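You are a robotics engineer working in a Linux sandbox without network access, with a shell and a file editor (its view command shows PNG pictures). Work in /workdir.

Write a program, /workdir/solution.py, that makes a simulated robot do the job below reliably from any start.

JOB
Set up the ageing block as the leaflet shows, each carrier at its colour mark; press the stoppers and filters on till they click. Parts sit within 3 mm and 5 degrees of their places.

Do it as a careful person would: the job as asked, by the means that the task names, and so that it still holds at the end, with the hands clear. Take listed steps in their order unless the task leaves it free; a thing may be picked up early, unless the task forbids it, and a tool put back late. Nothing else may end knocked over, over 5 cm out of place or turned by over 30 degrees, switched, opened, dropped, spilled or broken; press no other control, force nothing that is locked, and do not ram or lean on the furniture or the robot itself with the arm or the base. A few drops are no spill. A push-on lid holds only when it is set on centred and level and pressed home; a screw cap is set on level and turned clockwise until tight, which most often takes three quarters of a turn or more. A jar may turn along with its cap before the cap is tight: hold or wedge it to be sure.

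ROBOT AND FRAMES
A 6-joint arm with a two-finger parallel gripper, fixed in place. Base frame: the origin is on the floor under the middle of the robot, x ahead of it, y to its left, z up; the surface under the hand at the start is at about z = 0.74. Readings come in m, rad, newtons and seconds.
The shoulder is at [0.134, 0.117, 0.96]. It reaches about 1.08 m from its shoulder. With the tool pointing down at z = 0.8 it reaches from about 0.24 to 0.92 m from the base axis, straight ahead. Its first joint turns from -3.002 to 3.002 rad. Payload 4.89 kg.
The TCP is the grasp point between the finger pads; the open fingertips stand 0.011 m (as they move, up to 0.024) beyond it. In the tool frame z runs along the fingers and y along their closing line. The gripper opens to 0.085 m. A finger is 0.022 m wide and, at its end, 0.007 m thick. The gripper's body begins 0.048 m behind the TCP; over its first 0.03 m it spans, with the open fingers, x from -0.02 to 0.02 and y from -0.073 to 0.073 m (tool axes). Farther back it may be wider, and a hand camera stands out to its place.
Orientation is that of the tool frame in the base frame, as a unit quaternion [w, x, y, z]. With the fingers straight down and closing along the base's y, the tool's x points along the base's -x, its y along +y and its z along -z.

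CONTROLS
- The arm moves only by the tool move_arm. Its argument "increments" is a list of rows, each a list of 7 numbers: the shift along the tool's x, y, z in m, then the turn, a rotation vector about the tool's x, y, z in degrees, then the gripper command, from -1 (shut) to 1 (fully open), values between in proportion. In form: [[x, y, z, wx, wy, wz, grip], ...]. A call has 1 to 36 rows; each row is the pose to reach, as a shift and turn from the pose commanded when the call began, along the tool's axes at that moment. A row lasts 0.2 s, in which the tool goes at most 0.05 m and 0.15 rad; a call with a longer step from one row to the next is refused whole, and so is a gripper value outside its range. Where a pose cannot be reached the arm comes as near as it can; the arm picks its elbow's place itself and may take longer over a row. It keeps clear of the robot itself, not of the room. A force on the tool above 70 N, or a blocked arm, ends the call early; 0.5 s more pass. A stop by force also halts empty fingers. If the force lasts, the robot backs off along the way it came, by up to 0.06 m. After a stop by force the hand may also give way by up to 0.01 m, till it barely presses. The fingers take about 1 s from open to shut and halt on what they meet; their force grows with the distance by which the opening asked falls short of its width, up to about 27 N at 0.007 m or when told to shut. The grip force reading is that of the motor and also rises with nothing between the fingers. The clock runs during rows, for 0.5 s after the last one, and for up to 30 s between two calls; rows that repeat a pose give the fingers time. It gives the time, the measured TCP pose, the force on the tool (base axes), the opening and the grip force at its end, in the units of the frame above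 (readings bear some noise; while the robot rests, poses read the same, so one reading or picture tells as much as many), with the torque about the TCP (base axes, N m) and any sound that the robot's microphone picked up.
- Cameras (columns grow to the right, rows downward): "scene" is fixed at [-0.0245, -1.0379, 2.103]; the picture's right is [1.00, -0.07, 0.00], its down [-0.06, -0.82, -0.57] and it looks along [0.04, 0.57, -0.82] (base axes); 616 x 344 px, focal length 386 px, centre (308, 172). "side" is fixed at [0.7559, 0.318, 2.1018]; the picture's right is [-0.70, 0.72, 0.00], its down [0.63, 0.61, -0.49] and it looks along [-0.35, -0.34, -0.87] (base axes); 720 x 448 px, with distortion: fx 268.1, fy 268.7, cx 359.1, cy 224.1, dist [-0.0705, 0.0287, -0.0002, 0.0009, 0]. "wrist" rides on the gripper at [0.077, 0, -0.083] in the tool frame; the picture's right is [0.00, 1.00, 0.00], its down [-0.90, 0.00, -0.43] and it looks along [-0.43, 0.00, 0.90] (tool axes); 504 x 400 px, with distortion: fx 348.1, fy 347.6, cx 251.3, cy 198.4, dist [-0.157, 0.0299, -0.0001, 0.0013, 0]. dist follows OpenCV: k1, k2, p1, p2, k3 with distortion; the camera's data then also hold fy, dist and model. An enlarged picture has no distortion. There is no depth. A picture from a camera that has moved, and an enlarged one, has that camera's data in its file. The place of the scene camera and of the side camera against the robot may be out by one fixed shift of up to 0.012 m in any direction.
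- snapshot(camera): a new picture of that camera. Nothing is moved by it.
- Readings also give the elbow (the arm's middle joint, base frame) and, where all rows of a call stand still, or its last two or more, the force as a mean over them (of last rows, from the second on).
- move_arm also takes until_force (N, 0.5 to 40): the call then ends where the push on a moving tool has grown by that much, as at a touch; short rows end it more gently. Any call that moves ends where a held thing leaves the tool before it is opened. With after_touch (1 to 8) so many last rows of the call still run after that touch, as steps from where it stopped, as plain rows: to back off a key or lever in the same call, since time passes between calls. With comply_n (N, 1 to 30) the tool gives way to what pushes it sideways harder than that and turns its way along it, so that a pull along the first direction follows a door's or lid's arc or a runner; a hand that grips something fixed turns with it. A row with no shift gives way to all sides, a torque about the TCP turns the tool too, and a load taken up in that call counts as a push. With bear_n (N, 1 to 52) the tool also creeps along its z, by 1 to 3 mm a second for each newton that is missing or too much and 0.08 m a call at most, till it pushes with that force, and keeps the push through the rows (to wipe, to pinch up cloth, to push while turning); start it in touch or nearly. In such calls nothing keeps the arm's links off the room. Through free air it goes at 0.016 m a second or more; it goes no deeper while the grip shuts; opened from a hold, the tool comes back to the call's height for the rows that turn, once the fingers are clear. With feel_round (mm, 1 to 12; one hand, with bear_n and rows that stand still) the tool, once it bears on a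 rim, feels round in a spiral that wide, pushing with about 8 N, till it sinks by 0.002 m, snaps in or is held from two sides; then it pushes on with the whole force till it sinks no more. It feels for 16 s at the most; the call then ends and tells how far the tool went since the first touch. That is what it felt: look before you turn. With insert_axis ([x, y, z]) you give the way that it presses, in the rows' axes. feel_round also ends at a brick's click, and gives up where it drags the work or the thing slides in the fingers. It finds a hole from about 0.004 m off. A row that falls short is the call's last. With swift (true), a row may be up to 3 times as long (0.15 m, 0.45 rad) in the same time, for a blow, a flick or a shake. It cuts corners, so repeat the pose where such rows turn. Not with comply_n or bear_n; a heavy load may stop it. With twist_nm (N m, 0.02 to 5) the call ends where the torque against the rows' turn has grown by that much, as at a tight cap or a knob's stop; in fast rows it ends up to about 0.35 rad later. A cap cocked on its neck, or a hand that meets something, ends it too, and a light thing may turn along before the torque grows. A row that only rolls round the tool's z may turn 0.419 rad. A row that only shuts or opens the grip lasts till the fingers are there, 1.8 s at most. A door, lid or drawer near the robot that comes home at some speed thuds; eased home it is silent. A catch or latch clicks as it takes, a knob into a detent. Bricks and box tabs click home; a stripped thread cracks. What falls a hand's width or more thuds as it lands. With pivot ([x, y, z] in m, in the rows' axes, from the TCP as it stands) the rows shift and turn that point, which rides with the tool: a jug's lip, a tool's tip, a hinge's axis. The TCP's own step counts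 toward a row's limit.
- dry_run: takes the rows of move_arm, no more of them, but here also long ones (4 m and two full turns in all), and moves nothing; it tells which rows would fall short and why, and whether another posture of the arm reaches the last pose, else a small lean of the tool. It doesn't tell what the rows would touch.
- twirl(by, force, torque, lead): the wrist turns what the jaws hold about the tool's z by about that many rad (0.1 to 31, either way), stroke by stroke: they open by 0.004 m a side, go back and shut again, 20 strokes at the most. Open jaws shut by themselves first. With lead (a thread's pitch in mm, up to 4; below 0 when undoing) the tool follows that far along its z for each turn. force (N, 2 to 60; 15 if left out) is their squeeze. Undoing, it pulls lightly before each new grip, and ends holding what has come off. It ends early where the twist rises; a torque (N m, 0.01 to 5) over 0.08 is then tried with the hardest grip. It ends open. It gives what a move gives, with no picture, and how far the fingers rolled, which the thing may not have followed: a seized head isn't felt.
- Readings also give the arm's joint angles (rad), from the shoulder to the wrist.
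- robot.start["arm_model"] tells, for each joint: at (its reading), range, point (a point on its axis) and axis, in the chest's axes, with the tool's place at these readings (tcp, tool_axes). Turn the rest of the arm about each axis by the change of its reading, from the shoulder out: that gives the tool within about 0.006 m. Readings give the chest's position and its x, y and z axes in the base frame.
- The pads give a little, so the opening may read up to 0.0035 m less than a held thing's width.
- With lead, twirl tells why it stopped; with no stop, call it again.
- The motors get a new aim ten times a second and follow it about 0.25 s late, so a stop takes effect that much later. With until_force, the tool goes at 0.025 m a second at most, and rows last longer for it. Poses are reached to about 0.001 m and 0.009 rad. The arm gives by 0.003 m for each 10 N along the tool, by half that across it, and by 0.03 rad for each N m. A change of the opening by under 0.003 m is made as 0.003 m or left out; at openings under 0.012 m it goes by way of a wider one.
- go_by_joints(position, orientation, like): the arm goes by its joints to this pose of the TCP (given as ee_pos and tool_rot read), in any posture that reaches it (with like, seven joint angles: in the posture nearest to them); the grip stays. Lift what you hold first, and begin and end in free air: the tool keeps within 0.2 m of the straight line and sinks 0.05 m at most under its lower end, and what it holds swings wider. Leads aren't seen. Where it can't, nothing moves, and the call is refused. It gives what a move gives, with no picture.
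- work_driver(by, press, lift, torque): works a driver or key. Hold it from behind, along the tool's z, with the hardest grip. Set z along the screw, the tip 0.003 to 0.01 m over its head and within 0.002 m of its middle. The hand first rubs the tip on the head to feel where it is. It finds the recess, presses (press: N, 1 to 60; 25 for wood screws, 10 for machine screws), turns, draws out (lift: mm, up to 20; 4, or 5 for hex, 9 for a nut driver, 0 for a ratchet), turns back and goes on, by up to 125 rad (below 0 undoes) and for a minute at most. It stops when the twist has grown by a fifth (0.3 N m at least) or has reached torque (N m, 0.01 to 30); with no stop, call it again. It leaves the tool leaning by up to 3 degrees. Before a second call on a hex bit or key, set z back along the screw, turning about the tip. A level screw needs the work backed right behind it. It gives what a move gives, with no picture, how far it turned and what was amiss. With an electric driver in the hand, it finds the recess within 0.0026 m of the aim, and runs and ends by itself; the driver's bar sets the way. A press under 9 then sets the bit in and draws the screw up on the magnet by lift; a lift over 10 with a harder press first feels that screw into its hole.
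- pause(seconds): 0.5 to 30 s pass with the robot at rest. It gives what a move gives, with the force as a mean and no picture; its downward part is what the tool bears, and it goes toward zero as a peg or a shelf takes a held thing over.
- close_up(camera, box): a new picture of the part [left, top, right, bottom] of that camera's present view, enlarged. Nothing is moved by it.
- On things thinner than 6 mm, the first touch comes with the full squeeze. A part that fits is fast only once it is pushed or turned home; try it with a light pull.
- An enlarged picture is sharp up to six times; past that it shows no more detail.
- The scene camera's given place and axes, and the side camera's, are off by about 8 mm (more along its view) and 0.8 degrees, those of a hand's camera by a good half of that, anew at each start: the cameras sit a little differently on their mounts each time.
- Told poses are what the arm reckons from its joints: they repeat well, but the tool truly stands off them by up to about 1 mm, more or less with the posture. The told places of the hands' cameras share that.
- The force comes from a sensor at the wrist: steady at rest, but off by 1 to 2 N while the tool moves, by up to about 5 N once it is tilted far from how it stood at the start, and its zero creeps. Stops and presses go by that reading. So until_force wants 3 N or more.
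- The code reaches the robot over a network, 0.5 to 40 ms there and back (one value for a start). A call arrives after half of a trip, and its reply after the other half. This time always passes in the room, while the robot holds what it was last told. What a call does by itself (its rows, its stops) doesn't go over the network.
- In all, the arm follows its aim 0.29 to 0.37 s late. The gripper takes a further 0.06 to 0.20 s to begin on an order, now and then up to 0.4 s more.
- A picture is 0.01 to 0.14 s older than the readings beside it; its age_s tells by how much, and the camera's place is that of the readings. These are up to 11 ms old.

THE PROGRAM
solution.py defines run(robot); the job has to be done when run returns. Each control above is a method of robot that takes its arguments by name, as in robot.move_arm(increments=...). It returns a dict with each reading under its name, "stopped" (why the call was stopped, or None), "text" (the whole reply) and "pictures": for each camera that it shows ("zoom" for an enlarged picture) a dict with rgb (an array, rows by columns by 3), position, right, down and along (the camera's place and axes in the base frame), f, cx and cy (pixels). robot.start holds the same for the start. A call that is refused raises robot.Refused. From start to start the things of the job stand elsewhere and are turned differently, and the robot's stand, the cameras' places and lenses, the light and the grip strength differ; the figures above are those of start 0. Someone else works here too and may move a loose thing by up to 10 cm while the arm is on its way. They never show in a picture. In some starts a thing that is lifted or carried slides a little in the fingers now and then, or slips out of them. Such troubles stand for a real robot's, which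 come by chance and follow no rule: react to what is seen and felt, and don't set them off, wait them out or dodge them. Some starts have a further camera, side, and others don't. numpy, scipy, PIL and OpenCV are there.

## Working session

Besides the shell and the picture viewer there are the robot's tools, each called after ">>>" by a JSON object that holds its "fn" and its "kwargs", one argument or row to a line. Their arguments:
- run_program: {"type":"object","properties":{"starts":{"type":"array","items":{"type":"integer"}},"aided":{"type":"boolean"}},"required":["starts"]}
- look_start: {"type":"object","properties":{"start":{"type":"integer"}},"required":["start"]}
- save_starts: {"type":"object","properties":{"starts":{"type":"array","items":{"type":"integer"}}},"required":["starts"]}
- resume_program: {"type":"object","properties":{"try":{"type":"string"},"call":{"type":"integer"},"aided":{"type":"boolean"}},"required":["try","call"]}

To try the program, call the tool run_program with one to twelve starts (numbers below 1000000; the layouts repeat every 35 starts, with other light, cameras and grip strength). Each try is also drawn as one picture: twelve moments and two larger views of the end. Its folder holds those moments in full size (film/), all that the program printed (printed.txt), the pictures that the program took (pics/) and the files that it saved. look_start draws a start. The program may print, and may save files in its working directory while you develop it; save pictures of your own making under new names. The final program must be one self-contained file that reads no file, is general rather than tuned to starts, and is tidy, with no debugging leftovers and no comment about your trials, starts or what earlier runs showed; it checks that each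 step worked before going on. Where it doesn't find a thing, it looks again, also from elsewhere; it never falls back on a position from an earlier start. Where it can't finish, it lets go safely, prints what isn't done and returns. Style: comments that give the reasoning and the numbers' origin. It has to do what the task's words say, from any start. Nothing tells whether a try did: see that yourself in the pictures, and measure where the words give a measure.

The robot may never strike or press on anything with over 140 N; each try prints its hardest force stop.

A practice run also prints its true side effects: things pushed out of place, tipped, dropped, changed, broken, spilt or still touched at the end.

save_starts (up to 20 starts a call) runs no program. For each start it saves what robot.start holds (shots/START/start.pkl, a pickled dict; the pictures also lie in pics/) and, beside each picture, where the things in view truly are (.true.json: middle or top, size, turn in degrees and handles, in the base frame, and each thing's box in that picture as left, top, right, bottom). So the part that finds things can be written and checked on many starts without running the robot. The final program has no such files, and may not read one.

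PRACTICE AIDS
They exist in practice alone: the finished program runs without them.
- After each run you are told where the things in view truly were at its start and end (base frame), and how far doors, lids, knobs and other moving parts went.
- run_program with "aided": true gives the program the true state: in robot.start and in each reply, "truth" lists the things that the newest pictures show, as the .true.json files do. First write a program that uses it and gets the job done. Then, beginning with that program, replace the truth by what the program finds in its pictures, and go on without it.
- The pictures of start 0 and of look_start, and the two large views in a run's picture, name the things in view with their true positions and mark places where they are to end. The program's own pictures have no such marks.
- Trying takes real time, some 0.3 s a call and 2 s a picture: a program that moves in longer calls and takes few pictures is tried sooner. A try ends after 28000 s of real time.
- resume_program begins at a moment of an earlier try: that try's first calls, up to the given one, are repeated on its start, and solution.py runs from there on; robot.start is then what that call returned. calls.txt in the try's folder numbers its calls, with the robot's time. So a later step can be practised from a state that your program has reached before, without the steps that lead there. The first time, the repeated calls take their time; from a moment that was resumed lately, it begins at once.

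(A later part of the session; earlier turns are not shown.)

```bash
cd /workdir; cat src/f_motion* src/g_survey*
```

```text
# ---------------------------------------------------------------- moving and looking

class Trouble(Exception):
    """A step that didn't work and may be tried again."""


OPEN = 0.085
# Moves across the bench pass above this height: the finished block's filters reach 0.92.
CRUISE = 0.95
# The wrist camera in the tool frame, and its lean toward the fingers (from the robot's data).
LENS, LENS_LEAN = np.array([0.077, 0.0, -0.083]), 25.5
# What is looked at is put this many degrees above the picture's middle, clear of the fingers.
AIM_HIGH = 9.5
# How much a turn of each joint counts in choosing among poses.
EFFORT = np.array([1, 1, 0.7, 0.4, 0.4, 0.3])


def hand_axes(yaw, lean):
    """Fingers down, leaning by lean (degrees) toward yaw (rad), the camera on the other side."""
    lean = np.radians(lean)
    z = np.sin(lean)[..., None] * level(yaw) - np.cos(lean)[..., None] * UP
    return frame(z, level(yaw + np.pi / 2))


def bearing(point):
    return np.arctan2(point[1] - SHOULDER[1], point[0] - SHOULDER[0])


class Arm:
    def __init__(self, robot, world):
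        self.robot, self.world = robot, world
        self.reading = robot.start
        self.eye, self.lens = np.zeros(6), None
        self.asked = OPEN
        # The part in the fingers, its pose in the tool frame, the grip, and its apparent size and squash.
        self.held, self.hold, self.grip, self.looks = None, None, None, None
        self.clicked = False

    @property
    def pose(self):
        w, x, y, z = self.reading["tool_rot"]
        return Pose(self.reading["ee_pos"], Rotation.from_quat([x, y, z, w]).as_matrix())

    @property
    def joints(self):
        return np.delete(self.reading["joint angles"], 2)

    @property
    def opening(self):
        return self.reading["opening"]

    @property
    def force(self):
        return np.array(self.reading["contact_force"])

    def load(self):
        """Spheres over the held part, in the tool frame."""
        if self.held is None:
            return None
        spheres = self.held.kind.spheres()
        return np.column_stack([self.hold(spheres[:, :3]), spheres[:, 3]])

    def rows(self, poses, rest=1, **options):
        """One call of move_arm through these poses, reckoned from the present reading."""
        back = self.pose.inverse()
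        grip = 2 * self.asked / OPEN - 1
        steps = [back * pose for pose in poses]
        rows = [[*map(float, step.at), *map(float, np.degrees(rotvec(step.axes))), float(grip)] for step in steps]
        try:
            self.reading = self.robot.move_arm(increments=rows + rows[-1:] * rest, **options)
        except self.robot.Refused as refusal:
            raise Trouble(f"a move was refused ({refusal})")
        self.clicked |= any(word in str(self.reading.get("heard")) for word in ("snap", "click"))
        return self.reading["stopped"]

    def follow(self, poses, **options):
        """Goes through poses in calls of at most 34 rows and well under half a turn."""
        while poses:
            turned = [norm(rotvec(self.pose.axes.T @ pose.axes)) > 2.6 for pose in poses[:34]]
            count = max(turned.index(True), 1) if any(turned) else 34
            # Each call begins from a reading, which may be a little off the last row.
            first = self.between(self.pose, poses[0], 0.049, 0.147)
            if self.rows(first + poses[1:count], **options):
                return self.reading["stopped"]
            poses = poses[count:]
        return None

    @staticmethod
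    def between(start, goal, step=0.04, swing=0.12):
        shift, spin = goal.at - start.at, rotvec(goal.axes @ start.axes.T)
        count = int(np.ceil(max(norm(shift) / step, norm(spin) / swing, 1e-6)))
        return [start.nudged(np.concatenate([shift, spin]) * k / count) for k in range(1, count + 1)]

    def line(self, goal, step=0.03, **options):
        """Goes straight to goal; tells why it stopped short, if it did."""
        return self.follow(self.between(self.pose, goal, step), **options)

    def settle(self, goal, within=0.0003):
        """Takes out what is left between the reading and goal."""
        for _ in range(3):
            if norm(goal.at - self.pose.at) < within and norm(rotvec(goal.axes @ self.pose.axes.T)) < 0.003:
                break
            self.line(goal)

    def set_fingers(self, opening):
        self.asked = float(np.clip(opening, 0, OPEN))
        # A stop may come before the fingers are there.
        for _ in range(3):
            if not self.rows([self.pose], rest=2):
                break

    def lowest(self, q):
        at, axes, _ = forward(q)
        spheres = hand_spheres(round(self.opening, 3))
        spheres = spheres if self.held is None else np.vstack([spheres, self.load()])
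        return (at[:, None, 2] + axes[:, 2] @ spheres[:, :3].T - spheres[:, 3]).min(1)

    def clearance(self, q):
        return np.minimum(*self.world.room(q, round(self.opening, 3), (self.held,), self.load()))

    def raised(self, pose, height):
        """Joint angles for the pose lifted till the hand is above height, drawn in if out of reach."""
        q = inverse(pose.at, pose.axes)[0]
        lift = max(height - self.lowest(q[None])[0], 0)
        for back in span(0, 0.3, 0.02):
            q, fits = inverse(pose.at + lift * UP - back * level(bearing(pose.at)), pose.axes)
            if fits:
                break
        return q

    def route(self, goal):
        """Joint angles along a way to goal: direct if that is clear, else by way of greater heights."""
        start, end = inverse(self.pose.at, self.pose.axes)[0], inverse(goal.at, goal.axes)[0]
        ends = self.clearance(np.array([start, end]))
        best = None
        for height in (0.0, CRUISE, CRUISE + 0.06, CRUISE + 0.12, CRUISE + 0.2):
            corners = [start, self.raised(self.pose, height), self.raised(goal, height), end]
            legs = [a + (b - a) * span(0, 1, 0.015 / max(np.abs(b - a) @ [1, 1, 0.7, 0.3, 0.3, 0.15], 0.015))[1:, None]
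                    for a, b in zip(corners, corners[1:])]
            path = np.vstack(legs)
            at = forward(path)[0]
            # Near its ends the way can't have more room than they have.
            wanted = np.minimum(0.03, np.minimum(ends[0] - 0.003 + 0.1 * norm(at - at[0]),
                                                 ends[1] - 0.003 + 0.1 * norm(at - at[-1])))
            short = (wanted - self.clearance(path)).max()
            # Things may have been moved, so a long way across never runs low.
            if norm(at[0, :2] - at[-1, :2]) > 0.1 or np.abs(end - start)[5] > 0.8:
                short = max(short, CRUISE - 0.03 - self.lowest(legs[1]).min())
            if best is None or short < best[0]:
                best = short, path
            if short <= 0:
                break
        if best[0] > 0.02:
            raise Trouble("there is no clear way for the arm")
        return best[1]

    def travel(self, goal):
        """Goes to goal through free air."""
        at, axes, _ = forward(self.route(goal))
        path, poses = [Pose(a, b) for a, b in zip(at, axes)] + [goal], [self.pose]
        for here, then in zip(path, path[1:]):
            if norm(then.at - poses[-1].at) > 0.045 or norm(rotvec(then.axes @ poses[-1].axes.T)) > 0.135:
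                poses.append(here)
        stopped = self.follow(poses[1:] + [goal])
        if stopped:
            raise Trouble(f"the arm was stopped on its way ({stopped})")

    def snapshot(self):
        self.lens = self.robot.snapshot(camera="wrist")["pictures"]["wrist"]
        return Picture(self.lens, self.pose, self.opening, self.eye)

    def close_up(self, points, margin):
        """An enlarged picture of these points with margin (m) around them."""
        lens, tool = self.lens, self.pose
        size = np.array(lens["rgb"].shape[1::-1])
        camera = Pose(tool(LENS), tool.axes @ turn([0, -np.radians(LENS_LEAN), 0]) @ turn(np.pi / 2 * UP))
        local = (camera * Pose(self.eye[:3], turn(self.eye[3:]))).inverse()(np.reshape(points, (-1, 3)))
        depth = np.maximum(local[:, 2:], 0.03)
        plane = np.clip(np.vstack([(local[:, :2] + sign * margin) / depth for sign in (-1, 1)]), -1, 1)
        pixels = plane * (1 + lens["dist"][0] * (plane ** 2).sum(1, keepdims=True)) * lens["f"] + (lens["cx"], lens["cy"])
        # Past six times an enlargement shows no more.
        half = size / 2 * np.clip((np.ptp(pixels, axis=0) / size).max(), 1 / 6, 1)
        middle = np.clip((pixels.min(0) + pixels.max(0)) / 2, half, size - half)
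        box = [int(round(v)) for v in (*(middle - half), *(middle + half))]
        return Picture(self.robot.close_up(camera="wrist", box=box)["pictures"]["zoom"], tool, self.opening, self.eye)

    def viewpoints(self, target, distances, slants=(15, 27, 39, 51, 62), yaws=span(-100, 100, 20)):
        """Free poses that look at target: (tool pose, direction of sight) for each."""
        distance, slant, yaw = grid(distances, slants, yaws).T
        yaw = bearing(target) + np.radians(yaw)
        sight = hand_axes(yaw, slant)[..., 2]
        axes = hand_axes(yaw, slant + AIM_HIGH - LENS_LEAN)
        at = target - distance[:, None] * sight - axes @ LENS
        q, fits = inverse(at, axes)
        fits[fits] = (self.clearance(q[fits]) > 0.025) & (self.lowest(q[fits]) > 0.885)
        return [(Pose(a, b), s) for a, b, s in zip(at[fits], axes[fits], sight[fits])]

    def effort(self, pose):
        """How far the joints have to turn to get there."""
        return np.abs(inverse(pose.at, pose.axes)[0] - self.joints) @ EFFORT


# ---------------------------------------------------------------- maps of level planes

class Chart:
    """A level grid over the bench, onto which pictures are laid."""

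    def __init__(self, middle, yaw, size, cell):
        self.cell = cell
        self.shape = tuple(int(length / cell) for length in size)
        self.axes = turn(yaw * UP)
        self.yaw = yaw
        self.corner = np.asarray(middle) * (1, 1, 0) - self.axes[:, :2] @ (np.array(self.shape) * cell / 2)

    def points(self, z, cells=None):
        cells = np.moveaxis(np.indices(self.shape), 0, -1) if cells is None else np.asarray(cells)
        return self.corner + z * UP + self.cell * cells @ self.axes[:, :2].T

    def cells(self, points):
        return (points - self.corner) @ self.axes[:, :2] / self.cell

    def pixels(self, picture, z):
        """Where each cell lies in the picture, by the plane's homography."""
        plane = np.column_stack([self.cell * self.axes[:, :2], self.corner + z * UP - picture.camera.at])
        across, down, depth = (picture.camera.axes.T @ plane).astype(np.float32)
        i, j = np.arange(self.shape[0], dtype=np.float32)[:, None], np.arange(self.shape[1], dtype=np.float32)
        far = np.maximum(depth[0] * i + depth[1] * j + depth[2], 1e-3)
        return np.stack([(row[0] * i + row[1] * j + row[2]) / far * np.float32(picture.f) + np.float32(middle)
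                         for row, middle in zip((across, down), picture.centre)], -1)

    def edges(self, pictures, z):
        """The pictures' mean edge directions, as they would run if they lay at height z."""
        total, count = np.zeros(self.shape, np.complex64), np.zeros(self.shape, np.float32)
        for picture in pictures:
            pixels = self.pixels(picture, z)
            rows, columns = picture.index(pixels)
            i, j = np.nonzero(picture.open[rows, columns][:-1, :-1])
            field = picture.edges(1.2)[rows[i, j], columns[i, j]]
            slope = np.sqrt(field)
            first, second = pixels[i + 1, j] - pixels[i, j], pixels[i, j + 1] - pixels[i, j]
            laid = (slope.real * first[:, 0] + slope.imag * first[:, 1]
                    + 1j * (slope.real * second[:, 0] + slope.imag * second[:, 1])) ** 2
            # Near views are sharper and count more.
            weight = np.minimum(np.abs(first[:, 0] * second[:, 1] - first[:, 1] * second[:, 0])
                                / (self.cell * 900) ** 2, 1)
            total[i, j] += weight * laid / (np.abs(laid) + 1e-9) * np.abs(field)
            count[i, j] += weight
        return total / np.maximum(count, 0.15)

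    def colours(self, pictures, z):
        """The pictures' mean log colour at height z, and which cells they show."""
        total, count = np.zeros((*self.shape, 3), np.float32), np.zeros(self.shape, np.float32)
        for picture in pictures:
            pixels = self.pixels(picture, z)
            shown = picture.open[picture.index(pixels)]
            total += np.log(sample(picture.smooth(), pixels) + 8) * shown[..., None]
            count += shown
        return total / np.maximum(count, 1)[..., None], count > 0

    def peaks(self, field, most):
        cells = np.argwhere((field == ndimage.maximum_filter(field, int(0.025 / self.cell))) & (field > 0))
        return cells[np.argsort(-field[tuple(cells.T)])[:most]]

    def scan(self, field, points, tangents, yaws, most):
        """The best places of a level outline in a field of edges: (score, point, yaw) for each."""
        spectrum = fft.fft2(field)
        best, best_yaw = np.full(self.shape, -1.0, np.float32), np.zeros(self.shape)
        for yaw in yaws:
            axes = turn((yaw - self.yaw) * UP)
            cells = np.round(points @ axes[:2].T / self.cell).astype(int)
            along = tangents @ axes[:2].T
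            stencil = np.zeros(self.shape, np.complex64)
            np.add.at(stencil, tuple(cells.T), -(along[:, 0] + 1j * along[:, 1]) ** 2 / len(points))
            score = fft.ifft2(spectrum * np.conj(fft.fft2(stencil))).real
            best_yaw[score > best] = yaw
            best = np.maximum(best, score)
        return [(best[tuple(cell)], self.points(0, cell), best_yaw[tuple(cell)]) for cell in self.peaks(best + 1, most)]


def scan_fixture(fixture, chart, pictures, yaws=np.radians(np.arange(0, 360, 4))):
    """The likeliest pose of a fixture on the chart, and its score."""
    field = chart.edges(pictures, fixture.top)
    score, at, yaw = chart.scan(field, fixture.points, fixture.tangents, yaws, 1)[0]
    return Pose(at + fixture.top * UP, turn(yaw * UP)), score


def fit_fixture(fixture, pose, pictures, reaches=(0.005, 0.003, 0.0015, 0.001), height=0.001):
    x, _, shares = fit_outline(lambda x, picture: fixture.outline(pose.nudged(x)),
                               [0.005, 0.005, height, 0, 0, 0.05], pictures, reaches)
    return pose.nudged(x), shares


def bench_chart(world):
    """A chart of all that the arm can reach on both sides of the block."""
    middle = bearing(world.fixtures[BLOCK].at)
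    return Chart(SHOULDER + 0.70 * level(middle), middle, (0.9, 1.44), 0.002)


def bench_colour(world, pictures):
    """The usual log colour round the block; it takes the camera's cast and the light out of others."""
    block = world.fixtures[BLOCK]
    colour, shown = Chart(block.at - 0.05 * level(bearing(block.at)), bearing(block.at), (0.3, 0.7), 0.005).colours(pictures, BENCH)
    return np.median(colour[shown], 0)


def find_boards(world, pictures):
    """Adds the two boards to the world, by the holes in their racks."""
    chart = bench_chart(world)
    for board in (TUBE_BOARD, CARRIER_BOARD):
        pose, _ = scan_fixture(board, chart, pictures, np.radians(np.arange(0, 360, 3)))
        pose, shares = fit_fixture(board, pose, pictures)
        # A rack looks much the same when turned round; the edge of its board tells the front.
        (x0, y0, _), (x1, y1, z) = board.boxes[1]
        points, tangents = rectangle(x0, x1, y0, y1, z, 0.005)
        ways = [pose, pose * Pose(np.zeros(3), turn(np.pi * UP))]
        pose = max(ways, key=lambda way: sum(agreement(picture, way(points), tangents @ way.axes.T, 1.5).sum()
                                             for picture in pictures))
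        if shares.max() > 0.55:
            world.fixtures[board] = pose


# ---------------------------------------------------------------- first look round

def overlook(arm, yaw, radius, height, lean):
    """A picture from above the bench, with the camera at this radius and height."""
    axes = hand_axes(yaw, lean)
    arm.travel(Pose(SHOULDER * (1, 1, 0) + radius * level(yaw) + height * UP - axes @ LENS, axes))
    return arm.snapshot()


def find_block(arm):
    """Pans along the bench from high up till the block shows."""
    first, best = bearing(arm.pose.at), (None, 0)
    for off in (0, -30, 30, -60, 60, -90, 90, -120, 120):
        yaw = np.clip(first + np.radians(off), -2.0, 2.0)
        picture = overlook(arm, yaw, 0.48, 1.30, 12)
        chart = Chart(SHOULDER + 0.72 * level(yaw), yaw, (0.8, 1.0), 0.0025)
        pose, _ = scan_fixture(BLOCK, chart, [picture])
        pose, shares = fit_fixture(BLOCK, pose, [picture], height=0.012)
        score = shares[0] * picture.shows(pose(BLOCK.points)).mean()
        best = max(best, (pose, score), key=lambda found: found[1])
        if score > 0.75:
            break
    if best[1] < 0.5:
        raise Trouble("the ageing block is not to be seen")
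    return Pose(best[0].at * (1, 1, 0) + BLOCK.top * UP, best[0].axes)


def calibrate(arm, block):
    """Finds how the camera truly sits on the hand, from views of the block from all round.

    A shift of the camera turns with the hand and one of the block doesn't, so views from many
    sides tell them apart. Returns the block's pose and the pictures."""
    views = [view for view in arm.viewpoints(block.at, (0.26, 0.30, 0.34), (12, 25, 38, 50))
             if arm.lowest(inverse(view[0].at, view[0].axes)[0][None])[0] > 0.95]
    pictures, traced = [], []
    for yaw, slant in ((-80, 25), (-40, 50), (0, 12), (0, 50), (40, 50), (80, 25), (40, 12)):
        wanted = hand_axes(bearing(block.at) + np.radians(yaw), slant)
        pose, _ = min(views, key=lambda view: angle(view[1], wanted[:, 2])
                      + 0.4 * angle(view[0].axes[:, 1], wanted[:, 1]) + 30 * abs(view[0].at[2] - 1.03))
        arm.travel(pose)
        picture = arm.close_up(block(grid((-0.13, 0.13), (-0.055, 0.04), (-0.045, 0))), 0.012)
        yaws = np.arctan2(block.axes[1, 0], block.axes[0, 0]) + np.radians(span(-6, 6, 2))
        seen, _ = scan_fixture(BLOCK, Chart(block.at, 0, (0.4, 0.4), 0.0015), [picture], yaws)
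        seen, shares = fit_fixture(BLOCK, seen, [picture], height=0.012)
        if shares[0] > 0.5 and norm(seen.at - block.at) < 0.05:
            pictures.append(picture), traced.append(picture.project(seen(BLOCK.points[::8])))
    if len(pictures) < 4:
        raise Trouble("the block can't be made out from near by")

    def seen_as(x, picture):
        """The block's pose as the uncorrected camera would have it, for block step and eye x."""
        return picture.camera * (picture.told * Pose(x[6:9], turn(x[9:]))).inverse() * block.nudged(x[:6])

    # The mount is off by some 5 mm (more along its view) and half a degree; the block's height is known.
    leeway = np.array([0.02, 0.02, 0.0005, 1e-5, 1e-5, 0.1, 0.005, 0.005, 0.012, 0.01, 0.01, 0.01])
    rough = least_squares(lambda x: np.concatenate(
        [x / leeway] + [(picture.project(seen_as(x, picture)(BLOCK.points[::8])) - pixels).ravel()
                        for picture, pixels in zip(pictures, traced)]), np.zeros(12), x_scale=leeway).x
    fine, _, _ = fit_outline(lambda x, picture: BLOCK.outline(seen_as(rough + x, picture)),
                             leeway, pictures, (0.002, 0.001, 0.001))
    x = rough + fine
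    arm.eye = x[6:]
    for picture in pictures:
        picture.mount(arm.eye)
    return block.nudged(x[:6]), pictures


def survey(arm, middle, turned=0.0):
    """Two rows of overlapping pictures of the bench on both sides of the bearing middle."""
    far = [overlook(arm, middle + np.radians(off + turned), 0.66, 1.20, 7) for off in span(-42, 42, 10.5)[::-1]]
    near = [overlook(arm, middle + np.radians(off + turned), 0.44, 1.20, 1) for off in span(-42, 42, 14)]
    return far, near
```

```bash
cd /workdir; cat src/h_clutter* src/i_grips*
```

```text
# ---------------------------------------------------------------- what else is in the way

def disparities(left, right, count):
    """By how many pixels (up to count) each spot of the left image lies further left in the right one."""
    matcher = cv2.StereoSGBM_create(0, count, 5, P1=300, P2=2400, uniquenessRatio=15, preFilterCap=31,
                                    speckleWindowSize=60, speckleRange=1, mode=cv2.STEREO_SGBM_MODE_HH4)
    # It is worked out in overlapping bands of rows, which takes a third of the memory.
    band, overlap = 85, 20
    pair = [np.pad(image, ((overlap, overlap), (count, 0), (0, 0)), "edge") for image in (left, right)]
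    bands = [matcher.compute(*[image[top:top + band + 2 * overlap] for image in pair])[overlap:-overlap, count:]
             for top in range(0, len(left), band)]
    return np.vstack(bands) / 16


def stereo_points(left, right, nearest=0.13):
    """Points on surfaces with a pattern or an edge that both pictures show."""
    base = right.camera.at - left.camera.at
    along = left.camera.axis + right.camera.axis
    x = unit(base)
    z = unit(along - (along @ x) * x)
    axes = np.column_stack([x, np.cross(z, x), z])
    # Both pictures are laid onto one plane parallel to the line between them, at 0.7 of their size.
    f, size = 0.7 * left.f, np.array([440, 340])
    rays = (np.dstack([np.indices(size[::-1])[::-1].transpose(1, 2, 0) - size / 2, np.full(size[::-1], f)])
            @ axes.T / f)
    count = 16 * int(f * norm(base) / nearest / 16 + 1)
    images, masks = [], []
    for picture in (left, right):
        pixels = picture.project(picture.camera.at + rays)
        masks.append(picture.open[picture.index(pixels)])
        images.append(sample(picture.smooth(0.8), pixels).astype(np.uint8))
    forth = disparities(*images, count)
    back = disparities(images[1][:, ::-1], images[0][:, ::-1], count)[:, ::-1]
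    rows, columns = np.indices(forth.shape)
    match = np.clip(np.round(columns - forth).astype(int), 0, size[0] - 1)
    first = images[0].astype(np.float32)
    second = sample(images[1].astype(np.float32), np.dstack([columns - forth, rows]))
    # A match counts where the pattern across the picture is above the grain and alike in both.
    a, b = (cv2.Sobel(image, -1, 1, 0) / 8 for image in (first, second))
    mean = lambda v: cv2.blur(v.sum(-1), (7, 7))
    alike = 2 * mean(a * b) / (mean(a * a) + mean(b * b) + 0.1 * left.grain ** 2)
    whole = cv2.erode((masks[0] & masks[1][rows, match]).astype(np.uint8), np.ones((7, 7))) > 0
    good = whole & (forth > 8) & (np.abs(back[rows, match] - forth) < 1) & (alike > 0.7)
    depth = f * norm(base) / np.maximum(forth, 1)
    # Near points are thinned out evenly, or a speck of false matches would pass for a surface.
    good &= (0.7549 * rows + 0.5698 * columns) % 1 < (depth / 0.38) ** 2
    return left.camera.at + rays[good] * depth[good, None]


def crowded(points):
    return points[cKDTree(points).query_ball_point(points, 0.012, return_length=True) > 25]


def stereo_cloud(rows):
    """Points above the bench, from neighbouring pictures in each row; lone ones are dropped."""
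    points = np.vstack([stereo_points(a, b) for row in rows for a, b in zip(row, row[1:])])
    points = crowded(points[(points[:, 2] > BENCH + 0.016) & (norm(points[:, :2]) < 1.35)])
    # A repeated pattern gives specks in mid air; what truly stands higher than the parts is large.
    high = points[:, 2] > 0.92
    high[high] = cKDTree(points).query_ball_point(points[high], 0.035, return_length=True) < 120
    return points[~high]


def map_clutter(world, keep=True):
    """What the known things don't account for is taken as clutter; stereo smears edges by some 12 mm.

    With keep, their points are dropped for good, so that they leave no ghosts when they move."""
    rest = world.cloud[world.gaps(world.cloud, within=0.02) > 0.014]
    world.set_clutter(crowded(rest))
    if keep:
        world.cloud = rest


# ---------------------------------------------------------------- how to take a part

class Grip:
    """One way to hold a part: its pose in the tool frame (hold), the width between the pads,
    and how far the tool leans from the part's axis (None if it is held by its end faces)."""

    def __init__(self, hold, width, cost, lean=None):
        self.hold, self.width, self.cost, self.lean = hold, width, cost, lean
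        # Leaning the camera's way, a part hides its own lower end and the place it is to go.
        self.seating_cost = np.inf if lean is None else cost + (lean / 40) ** 2 + max(lean - 15, 0) / 10


def side_grips(kind, handle):
    """Grips across the part, the tool leaning to its axis by any angle."""
    low, high, radius = next(solid for solid in kind.solids if solid[0] < handle < solid[1])
    tip, line = tip_depth(2 * radius), span(low, high, 0.0005) - handle
    short = high - low < 0.02
    for lean, x, back in grid(span(-150, 150, 7.5), (-0.008, -0.004, 0.0, 0.004, 0.008) if short else (0.0,),
                              (0.001, 0.0035, 0.006, 0.009, 0.013)):
        axis = np.array([np.sin(np.radians(lean)), 0, -np.cos(np.radians(lean))])
        anchor = np.array([x, 0, tip - back])
        # The pads touch along a line; the longer it is, the less the part can swing.
        touch = anchor + line[:, None] * axis
        depth = tip - touch[(np.abs(touch[:, 0]) < 0.010) & (touch[:, 2] < tip) & (touch[:, 2] > tip - 0.035), 2]
        length = 0.0005 * len(depth)
        if length > 0.006:
            cost = 4 * max(1 - length / (0.010 if short else 0.020), 0) + 100 * abs(x) + 10 * (kind.handles[0] - handle)
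            # With the line at the pads' very ends, a thick part would be squeezed out.
            cost += (radius > 0.01) * max(1 - depth.mean() / 0.005, 0)
            yield Grip(Pose(anchor - handle * axis, frame(axis, np.array([0, 1.0, 0]))), 2 * radius, cost, lean)


def face_grips(kind):
    """Grips on the end faces of a short part, or of the dial beside its stem."""
    low, high, backs = (-kind.half, kind.half, (0.004, 0.008)) if kind.half < 0.02 else (*kind.solids[-1, :2], (-0.004,))
    for sign, back in grid((-1, 1), backs):
        axis = np.array([0, sign, 0.0])
        at = (tip_depth(high - low) - back) * UP - (low + high) / 2 * axis
        yield Grip(Pose(at, frame(axis, np.array([1.0, 0, 0]))), high - low, 1.5)


@functools.cache
def grips(kind):
    """The grips in which only the pads meet the part."""
    ways = [grip for handle in kind.handles for grip in side_grips(kind, handle)]
    if kind not in (TUBE, CARRIER):
        ways += face_grips(kind)
    alone, fitting = World(), []
    for grip in ways:
        alone.parts = [Part(kind, grip.hold)]
        spheres = hand_spheres(grip.width)
        gap = alone.gaps(spheres[:, :3]) - spheres[:, 3]
        if gap[:FINGER_SPHERES].min() > -0.0005 and gap[FINGER_SPHERES:].min() > 0.006:
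            fitting.append(grip)
    return fitting


SPINS = np.radians(np.arange(0, 360, 7.5))
# How far each finger stands off a part before it shuts and after it opens.
GAPE = 0.007
# How high a held part waits over its hole; from there the camera sees the hole past it.
HOVER = 0.025


def crowding(fingers, rest):
    """The cost of little room. Fingers are placed to about 1 mm; the rest is roughly modelled."""
    return np.where((fingers < 0.0012) | (rest < 0.005), np.inf,
                    3 * np.maximum(1 - fingers / 0.007, 0) ** 2 + 4 * np.maximum(1 - rest / 0.025, 0) ** 2)


class Options:
    """The tool's poses for a part at one pose, by grip and by spin about the part's axis.

    The hand must also fit when raised by rise. Costs start as lower bounds from the arm's reach
    and the bench alone; weigh() adds the other things for the grips that matter."""

    def __init__(self, world, part, pose, rise, skip=(), only=None):
        if part.kind is not CARRIER and abs(pose.axis[2]) < 0.99:
            # A round part may be taken as turned so that at spin 0 the fingers close level.
            pose = Pose(pose.at, frame(pose.axis, np.cross(UP, pose.axis)))
        self.world, self.pose, self.skip, self.grips = world, pose, (part, *skip), [only] if only else grips(part.kind)
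        backs = [grip.hold.inverse() for grip in self.grips]
        spun = pose.axes @ turn(np.outer(SPINS, UP))
        self.at = pose.at + np.einsum("sij,gj->gsi", spun, [back.at for back in backs])
        self.axes = spun @ np.array([back.axes for back in backs])[:, None]
        tilt = angle(self.axes[..., 2], -UP)
        self.q, fits = inverse(self.at, self.axes)
        self.above, fits_above = inverse(self.at + rise * UP, self.axes)
        slack = np.minimum(self.q - JOINT_LOW, JOINT_HIGH - self.q).min(-1)
        self.ease = np.where(fits & fits_above & (tilt < 66), np.maximum(1 - slack / 0.2, 0)
                             + (tilt / 45) ** 2 + 0.1 * np.abs(self.q[..., 5]), np.inf)
        self.cost, self.weighed = self.ease.copy(), np.zeros(len(backs), bool)
        for g, grip in enumerate(self.grips):
            spheres = hand_spheres(grip.width)
            height = self.at[g, :, 2:] + self.axes[g, :, 2] @ spheres[:, :3].T - spheres[:, 3] - BENCH
            self.cost[g] += crowding(height[:, :FINGER_SPHERES].min(1), height[:, FINGER_SPHERES:].min(1))

    def weigh(self, g):
        spins = np.flatnonzero(np.isfinite(self.cost[g]))
        if len(spins) and not self.weighed[g]:
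            q, above, width = self.q[g, spins], self.above[g, spins], self.grips[g].width
            way = np.vstack([q + share * (above - q) for share in (0, 0.4, 1)])
            fingers, rest = (room.reshape(3, -1).min(0) for room in self.world.room(way, width + 2 * GAPE, self.skip))
            fingers = np.minimum(fingers, self.world.room(q, width, self.skip)[0])
            tips = self.at[g, spins, None] + fingertips(width + 2 * GAPE) @ self.axes[g, spins].transpose(0, 2, 1)
            off = tips[:, :, None] - self.world.snags
            snagged = ((norm(off[..., :2]) < 0.012) & (off[..., 2] < 0.002)).sum((1, 2))
            self.cost[g, spins] = self.ease[g, spins] + crowding(fingers, rest) + 2 * snagged
        self.weighed[g] = True

    def tool(self, g, spin):
        return Pose(self.at[g, spin], self.axes[g, spin])


class Plan:
    """Where the tool takes a part (pick) and where it lets go (drop), the part then being at goal."""

    def __init__(self, cost, grip=None, pick=None, drop=None, goal=None, seating=False):
        self.cost, self.grip, self.pick, self.drop, self.goal, self.seating = cost, grip, pick, drop, goal, seating


def plan_move(start, goal, seating, limit=np.inf, keyed=False):
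    """The cheapest pair of options with one grip. A keyed part may only end half a turn on."""
    own = np.array([grip.seating_cost if seating else grip.cost for grip in start.grips])
    bound, best = own + start.cost.min(1) + goal.cost.min(1), Plan(limit)
    barred = np.where(keyed & (np.abs(np.sin(SPINS[:, None] - SPINS)) > 0.01), np.inf, 0)
    for g in np.argsort(bound):
        if bound[g] >= best.cost:
            break
        start.weigh(g)
        if own[g] + start.cost[g].min() + goal.cost[g].min() < best.cost:
            goal.weigh(g)
            total = own[g] + start.cost[g][:, None] + goal.cost[g] + barred
            i, j = np.unravel_index(total.argmin(), total.shape)
            if total[i, j] < best.cost:
                best = Plan(total[i, j], start.grips[g], start.tool(g, i), goal.tool(g, j), goal.pose, seating)
    return best


def free_spots(world, part, away_from=None):
    """The roomiest level places among the fixtures, where there is sure to be bench."""
    corners = np.vstack([pose(grid(*fixture.boxes[1].T[:2], (0,))) for fixture, pose in world.fixtures.items()])[:, :2]
    hull = cv2.convexHull(corners.astype(np.float32))
    spots = np.array([(x, y, BENCH) for x, y in grid(*[span(a, b, 0.015) for a, b in zip(corners.min(0), corners.max(0))])
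                      if cv2.pointPolygonTest(hull, (x, y), True) > 0.025])
    spots[:, 2] = world.floor(spots)
    ring = min(part.kind.half + 0.005, 0.04) * level(np.radians(np.arange(0, 360, 30)))
    spots = spots[(world.floor(spots[:, None] + ring) == spots[:, 2:]).all(1)]
    over = spots + 0.03 * UP
    room = np.minimum(world.gaps(over, (part,), boards=False), world.clutter_gaps(over))
    merit = room - 0.3 * np.maximum(np.abs(norm(spots[:, :2] - SHOULDER[:2]) - 0.62) - 0.1, 0)
    if away_from is not None:
        merit -= np.maximum(0.3 - norm(spots - away_from), 0)
    chosen = []
    for k in np.argsort(-merit):
        if len(chosen) < 3 and all(norm(spots[k] - spot) > 0.06 for spot in chosen):
            chosen.append(spots[k])
    return chosen


def halts(world, part, most_tilt=100, away_from=None):
    """Free poses in which a part may be set down; a lying one with its top end about toward the robot."""
    spheres = part.kind.spheres()
    for spot in free_spots(world, part, away_from):
        for tilt, height in part.kind.rests:
            for off in () if tilt > most_tilt else (140, -140, 105, -105) if tilt % 180 else (0,):
                pose = Pose(spot + height * UP, tilted(tilt, bearing(spot) + np.radians(off)))
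                centres = pose(spheres[:, :3])
                room = np.minimum(world.gaps(centres, (part,), boards=False), world.clutter_gaps(centres))
                if (room - spheres[:, 3]).min() > 0.012 and world.floor(centres).max() <= spot[2]:
                    yield pose


def plan_seating(world, part, seat, skip=()):
    """Straight to the seat if that goes well enough; else to a free spot, to be taken anew."""
    start, end = Options(world, part, part.pose, 0.05, skip), Options(world, part, seat, part.kind.sink + HOVER)
    keyed = part.kind is CARRIER
    best = plan_move(start, end, True, keyed=keyed)
    # A halt on the way is worth about as much as a grip that leans by 60 degrees.
    detour = 3.5
    for halt in halts(world, part) if best.cost > detour + 2 else ():
        between = Options(world, part, halt, 0.05)
        first = plan_move(start, between, False, 2 * (best.cost - detour))
        if first.grip:
            then = plan_move(between, end, True, best.cost - detour - first.cost / 2, keyed)
            if then.grip:
                first.cost = detour + first.cost / 2 + then.cost
                best = first
    return best
```

```bash
cd /workdir; cat src/j_find*
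```

```text
# ---------------------------------------------------------------- making out a part

# How much colour counts beside the edges in a match.
COLOUR_WEIGHT = 0.6


def sight_masks(world, part, pose, pictures):
    """For each picture, which points of a part's outline no other thing hides.

    A part that is still sought is itself among the clutter, which then doesn't count."""
    return {picture: world.in_sight(part.kind.outline(pose, picture.camera.at)[0], picture.camera.at, (part,),
                                    clutter=part.pose is not None) for picture in pictures}


def fit_part(world, part, pose, pictures, reaches=(0.003, 0.002, 0.001, 0.0006),
             leeway=(0.004, 0.004, 0.003, 0.1, 0.1, 0.1)):
    """The part's pose that fits the pictures best, and each picture's share of edges found."""
    clear = sight_masks(world, part, pose, pictures)

    def outline(x, picture):
        points, tangents, seen = part.kind.outline(pose.nudged(x), picture.camera.at)
        return points, tangents, seen & clear[picture]

    x, _, shares = fit_outline(outline, leeway, pictures, reaches)
    return pose.nudged(x), shares


def tint(kind, colour):
    """From 0 to 1: how much a log colour, less that of the bench, looks like this kind of part."""
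    def ramp(value, low, high):
        return np.clip((value - low) / (high - low), 0, 1)

    red, green, blue = np.moveaxis(colour, -1, 0)
    if kind is TUBE:
        # The glass is faintly teal.
        return (ramp(green - 0.6 * red - 0.4 * blue, 0.01, 0.06)
                * ramp(green - blue, -0.06, -0.01) * ramp(blue - red, -0.15, -0.05))
    if kind is FILTER:
        # Yellow.
        return ramp(np.minimum(red, green + 0.1) - blue, 0.1, 0.5)
    if kind is STOPPER:
        # Cream: light, and only a little yellow.
        return ramp(red + 2 * np.clip(red - blue, -0.1, 0.12), 0.1, 0.5) * ramp(red - blue, 0.5, 0.3)
    # A carrier has any strong colour, the steel thermometer none.
    return ramp(np.ptp(colour, axis=-1), 0.15, 0.5) * (kind is CARRIER)


@functools.lru_cache(8)
def tints(world, kind, picture):
    return tint(kind, np.log(picture.smooth() + 8) - world.bench_colour) * picture.open


def standing_out(world, kind, pose, picture, shifts=np.zeros((1, 3))):
    """For each shift of the pose, how much more of the kind's colour shows inside it than beside it."""
    inner, outer = (tints(world, kind, picture)[picture.index(picture.project(points + shifts[:, None]))].mean(1)
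                    for points in kind.surround(pose, picture.camera.at))
    return inner - outer


def hue(world, pictures, points, skip=()):
    """The direction in which the colour at these points departs from grey."""
    colours = np.vstack([picture.colours(points[world.in_sight(points, picture.camera.at, skip, clutter=False)])
                         for picture in pictures])
    colours = np.log(colours + 8) - world.bench_colour
    colours -= colours.mean(1, keepdims=True)
    return unit((colours * norm(colours)[:, None]).sum(0))


def match(world, part, pose, pictures):
    """From 0 to about 1.2: how well the pictures' edges and colours follow the part at this pose."""
    total, count, whole = 0.0, 0, 1
    for picture, clear in sight_masks(world, part, pose, pictures).items():
        points, tangents, seen = part.kind.outline(pose, picture.camera.at)
        whole = max(whole, seen.sum())
        seen = seen & clear & picture.shows(points)
        spread = round(max(0.0004 * picture.scale(pose.at), 0.7), 1)
        total, count = total + agreement(picture, points[seen], tangents[seen], spread).sum(), count + seen.sum()
    colour = np.mean([standing_out(world, part.kind, pose, picture) for picture in pictures])
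    # A few points in sight prove nothing.
    return total / max(count, 0.6 * whole) + COLOUR_WEIGHT * colour


def stances(kind, place, floor, lying):
    """Poses in which a part may stand (or lie) with its axis over the place, each with shifts to try."""
    square = grid(span(-0.018, 0.018, 0.002), span(-0.018, 0.018, 0.002), (0.0,))
    for tilt, height in kind.rests + kind.leans:
        at = place + (floor + height) * UP
        if tilt % 180 == 0 and not lying:
            for yaw in np.radians(np.arange(0, 180, 15)) if kind is CARRIER else (0.0,):
                yield Pose(at, tilted(tilt, yaw)), square
        elif tilt % 180 and lying:
            # A thermometer is spotted by its dial, a tube or a carrier anywhere along its length.
            mark, along = (kind.handles[0], 0.012) if kind is THERMOMETER else (0, max(0.8 * kind.half, 0.012))
            shifts = grid(span(-along, along, 0.003) - mark, span(-0.01, 0.01, 0.0025))
            for yaw in np.radians(np.arange(0, 360, 6 if kind.half > 0.02 else 15)):
                yield Pose(at, tilted(tilt, yaw)), shifts @ np.array([level(yaw), level(yaw + np.pi / 2)])


def rough_match(world, kind, pose, shifts, pictures):
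    """The best of these shifts of the pose, by widened edges: (score, pose)."""
    total = np.zeros(len(shifts))
    for picture in pictures:
        points, tangents, seen = kind.outline(pose, picture.camera.at)
        points, tangents = points[seen][::2], tangents[seen][::2]
        _, normals = trace(picture, points, tangents)
        field = picture.edges(round(max(0.0012 * picture.scale(pose.at), 1.2)))
        along = ((normals[:, 0] - 1j * normals[:, 1]) ** 2).astype(np.complex64)
        total += (field[picture.index(picture.project(points + shifts[:, None]))] @ along).real / len(points)
        total += COLOUR_WEIGHT * standing_out(world, kind, pose, picture, shifts)
    return total.max() / len(pictures), pose.shifted(shifts[total.argmax()])


def search_place(world, part, place, pictures):
    """The pose that suits a part best at this place: (match, pose)."""
    kind, found = part.kind, [(0.0, None)]
    for lying, floor in itertools.product((False, True), world.floors(place)):
        middle = place + (floor + (0.014 if lying else kind.half)) * UP
        ends = middle + np.outer((-1, 0, 1), 0 * UP if lying else kind.half * UP)
        merits = [(picture.shows(ends) & world.in_sight(ends + 0.01 * UP, picture.camera.at, (part,), False)).sum()
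                  - norm(picture.camera.at - middle) for picture in pictures]
        views = [pictures[k] for k in np.argsort(merits)[::-1][:4] if merits[k] > 0]
        if not views:
            continue
        rough = [rough_match(world, kind, pose, shifts, views[:3]) for pose, shifts in stances(kind, place, floor, lying)]
        tried = []
        for _, pose in sorted(rough, key=lambda pair: -pair[0]):
            if len(tried) < 3 and all(angle(pose.axis, other) > 25 for other in tried):
                tried.append(pose.axis)
                pose, _ = fit_part(world, part, pose, views, (0.003, 0.002, 0.001))
                if not world.taken(part, pose):
                    found.append((match(world, part, pose, views), pose))
    return best_of(found)


def polish(world, part, pose, pictures):
    """Fits from several starts close by, since one rim is easily taken for the next: (match, pose)."""
    best = -1.0, pose
    steps = [Pose(0.004 * way @ pose.axes, np.eye(3)) for way in (0 * UP, pose.axis, -pose.axis, UP, -UP)]
    if part.kind is TUBE:
        # Only its band tells a tube's ends apart.
        steps.insert(1, Pose(np.zeros(3), turn([np.pi, 0, 0])))
    for step in steps:
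        fitted, _ = fit_part(world, part, best[1] * step, pictures)
        best = best_of([best, (match(world, part, fitted, pictures), fitted)])
    return best


def place_of(kind, pose):
    """The place on the bench by which a part is sought: its middle, or a thermometer's dial."""
    return pose(kind.handles[0] * UP * (kind is THERMOMETER)) * (1, 1, 0)


def extent(kind, pose):
    """Points round a part, to frame it in a picture."""
    return pose(np.vstack([kind.rims[0][::3], kind.half * UP, -kind.half * UP]))


def apart(kind, one, other):
    """How far a part's ends are from each other at two poses."""
    ends = np.outer((-1, 1), kind.half * UP)
    return norm(one(ends) - other(ends)).max()


def close_views(arm, part, pose, avoid=()):
    """Two enlarged pictures of a part at pose, from free directions that lie well apart.

    The directions in avoid (a list, which grows) have been tried already."""
    points = extent(part.kind, pose)[::4]
    views = arm.viewpoints(pose.at, (0.22, 0.27, 0.33, 0.40))
    if not views:
        raise Trouble(f"the camera can't get a view of the {part}")
    costs = []
    for tool, sight in views:
        line = pose.at + span(0.1, 0.9, 0.05)[:, None] * (tool(LENS) - pose.at)
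        hidden = (1 - arm.world.in_sight(points, tool(LENS), (part,)).mean()
                  + 4 * (arm.world.clutter_gaps(line) < 0.01).mean())
        # Seen along its axis a part shows little of its tilt.
        end_on = max(abs(sight @ pose.axis) - 0.85, 0)
        stale = sum(max(1 - angle(sight, other) / 25, 0) for other in avoid)
        costs.append(4 * hidden + 8 * end_on + stale + 4 * norm(tool(LENS) - pose.at) + abs(angle(sight, -UP) - 35) / 50)
    pictures, sights = [], []
    for _ in range(2):
        alike = [sum(max(1 - angle(sight, other) / 45, 0) for other in sights) for _, sight in views]
        efforts = [arm.effort(tool) for tool, _ in views]
        tool, sight = views[np.argmin(np.array(costs) + 4 * np.array(alike) + 0.3 * np.array(efforts))]
        arm.travel(tool)
        pictures.append(arm.world.strike_out(arm.close_up(extent(part.kind, pose), 0.015)))
        sights.append(sight)
    return pictures, sights


def inspect(arm, part):
    """Looks closely at where a part is thought to be. Its pose is then measured, or None."""
    world, kind, tried = arm.world, part.kind, []
    for _ in range(3):
        pose = part.pose
        pictures, sights = close_views(arm, part, pose, tried)
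        tried += sights
        other = search_place(world, part, place_of(kind, pose), pictures)[1]
        score, part.pose = best_of([polish(world, part, start, pictures) for start in (pose, other) if start])
        note("inspect", part, score, part.pose.at, angle(part.pose.axis, UP), apart(kind, pose, part.pose))
        if score < 0.7 * kind.sure or world.taken(part, part.pose):
            break
        # A doubtful match, or a part that was partly out of the picture, gets another look.
        if score > kind.sure and apart(kind, pose, part.pose) < 0.015:
            if kind is CARRIER:
                part.hue = hue(world, pictures, part.pose(kind.inner), (part,))
            return True
    part.pose = None
    return False


# ---------------------------------------------------------------- finding the parts

def round_places(kind, chart, pictures, most):
    """Places where the pictures' edges form the rims on top of a standing stopper or filter."""
    rims = joined([circle((0, 0, 0), radius, 32) for _, radius in kind.circles[-2:]])
    found = [hit for floor in (BENCH, BENCH + BOARD)
             for hit in chart.scan(chart.edges(pictures, floor + 2 * kind.half), *rims, (0.0,), most)]
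    return [at for _, at, _ in sorted(found, key=lambda hit: -hit[0])[:most]]


def raised_places(world, chart, most):
    """Small things that stand up to 0.035 m high in the stereo points and are not known yet."""
    cloud = world.cloud[world.gaps(world.cloud, within=0.01) > 0.005]
    cells = np.round(chart.cells(cloud)).astype(int)
    inside = ((cells >= 0) & (cells < chart.shape)).all(1)
    low = cloud[:, 2] < world.floor(cloud) + 0.035
    maps = np.zeros((2, *chart.shape), np.float32)
    maps[(low[inside].astype(int), *cells[inside].T)] = 1
    size = 0.012 / chart.cell
    spots = cv2.GaussianBlur(maps[1], (0, 0), 0.6 * size) - cv2.GaussianBlur(maps[1] + 2 * maps[0], (0, 0), 2 * size)
    return chart.points(0, chart.peaks(spots, most))


def tinted_places(world, kind, chart, pictures, most):
    """Spots of the kind's colour."""
    colour, shown = chart.colours(pictures, BENCH + (0.045 if kind is CARRIER else 0.02))
    likeness = tint(kind, colour - world.bench_colour) * shown
    size = min(kind.radius, 0.014) / chart.cell
    spots = cv2.GaussianBlur(likeness, (0, 0), 0.6 * size) - cv2.GaussianBlur(likeness, (0, 0), 2 * size)
    return chart.points(0, chart.peaks(spots - 0.03, most))


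def likely_places(world, kind, pictures, most):
    """Sets of places worth a search for this kind of part, the likeliest first."""
    chart = bench_chart(world)
    if kind is CARRIER and CARRIER_BOARD in world.fixtures:
        yield [world.fixtures[CARRIER_BOARD]((x, 0, 0)) * (1, 1, 0) for x in CARRIER_BOARD.holes[:3, 0]]
    if kind in (STOPPER, FILTER):
        yield round_places(kind, chart, pictures, most // 2)
    if kind is not THERMOMETER:
        yield tinted_places(world, kind, chart, pictures, most)
    yield raised_places(world, chart, most)


def seek(arm, kind, pictures, most):
    """Searches the survey's pictures for the lost parts of a kind, and checks each find from close by."""
    world, doubtful, tried = arm.world, [], []
    lost = [part for part in world.parts if part.kind is kind and part.pose is None and part is not arm.held]

    def check(pose):
        if lost and not world.taken(lost[0], pose) and all(apart(kind, pose, other) > 0.02 for other in tried):
            tried.append(pose)
            lost[0].pose = pose
            map_clutter(world, keep=False)
            try:
                if inspect(arm, lost[0]):
                    lost.pop(0)
            except Trouble:
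                lost[0].pose = None
            map_clutter(world)

    for places in likely_places(world, kind, pictures, most) if lost else ():
        for place in places:
            score, pose = search_place(world, lost[0], place, pictures)
            # From afar a standing carrier scores lower, but its rack's holes come first.
            if score > kind.sure * (0.6 if kind is CARRIER else 1.1):
                note("candidate", kind.name, score, pose.at)
                check(pose)
            elif score > 0.5 * kind.sure:
                doubtful.append((score, pose))
            if not lost:
                return
    for score, pose in sorted(doubtful, key=lambda pair: -pair[0])[:most]:
        if lost: note("doubtful", kind.name, score, pose.at)
        check(pose)


def look_round(arm, thorough=0):
    """Surveys the bench anew and finds what is lost; each step of thorough looks from elsewhere and at more."""
    world = arm.world
    # Shut fingers would hide the middle of each picture.
    arm.set_fingers(OPEN)
    rows = survey(arm, bearing(world.fixtures[BLOCK].at), (0, 16, -16)[thorough % 3])
    pictures = rows[0] + rows[1]
    block, _ = scan_fixture(BLOCK, bench_chart(world), pictures, np.radians(np.arange(0, 360, 3)))
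    block, shares = fit_fixture(BLOCK, block, pictures)
    # The close views of the calibration are better, unless the block has been moved since.
    if shares.max() > 0.5 and norm(block(BLOCK.points) - world.fixtures[BLOCK](BLOCK.points)).max() > 0.003:
        world.move_block(block)
    world.bench_colour = bench_colour(world, pictures)
    find_boards(world, pictures)
    world.cloud = stereo_cloud(rows)
    for picture in pictures:
        world.strike_out(picture)
    for part in world.loose():
        views = [picture for picture in pictures if picture.shows(extent(part.kind, part.pose)).mean() > 0.8]
        if views and match(world, part, part.pose, views) < 0.45 * part.kind.sure:
            note("gone", part, match(world, part, part.pose, views))
            part.pose = None
    map_clutter(world)
    # The plainest kinds come first; each find makes the search for the rest easier.
    for kind in (CARRIER, FILTER, STOPPER, TUBE, THERMOMETER):
        seek(arm, kind, pictures, 10 + 8 * thorough)
    return pictures
```

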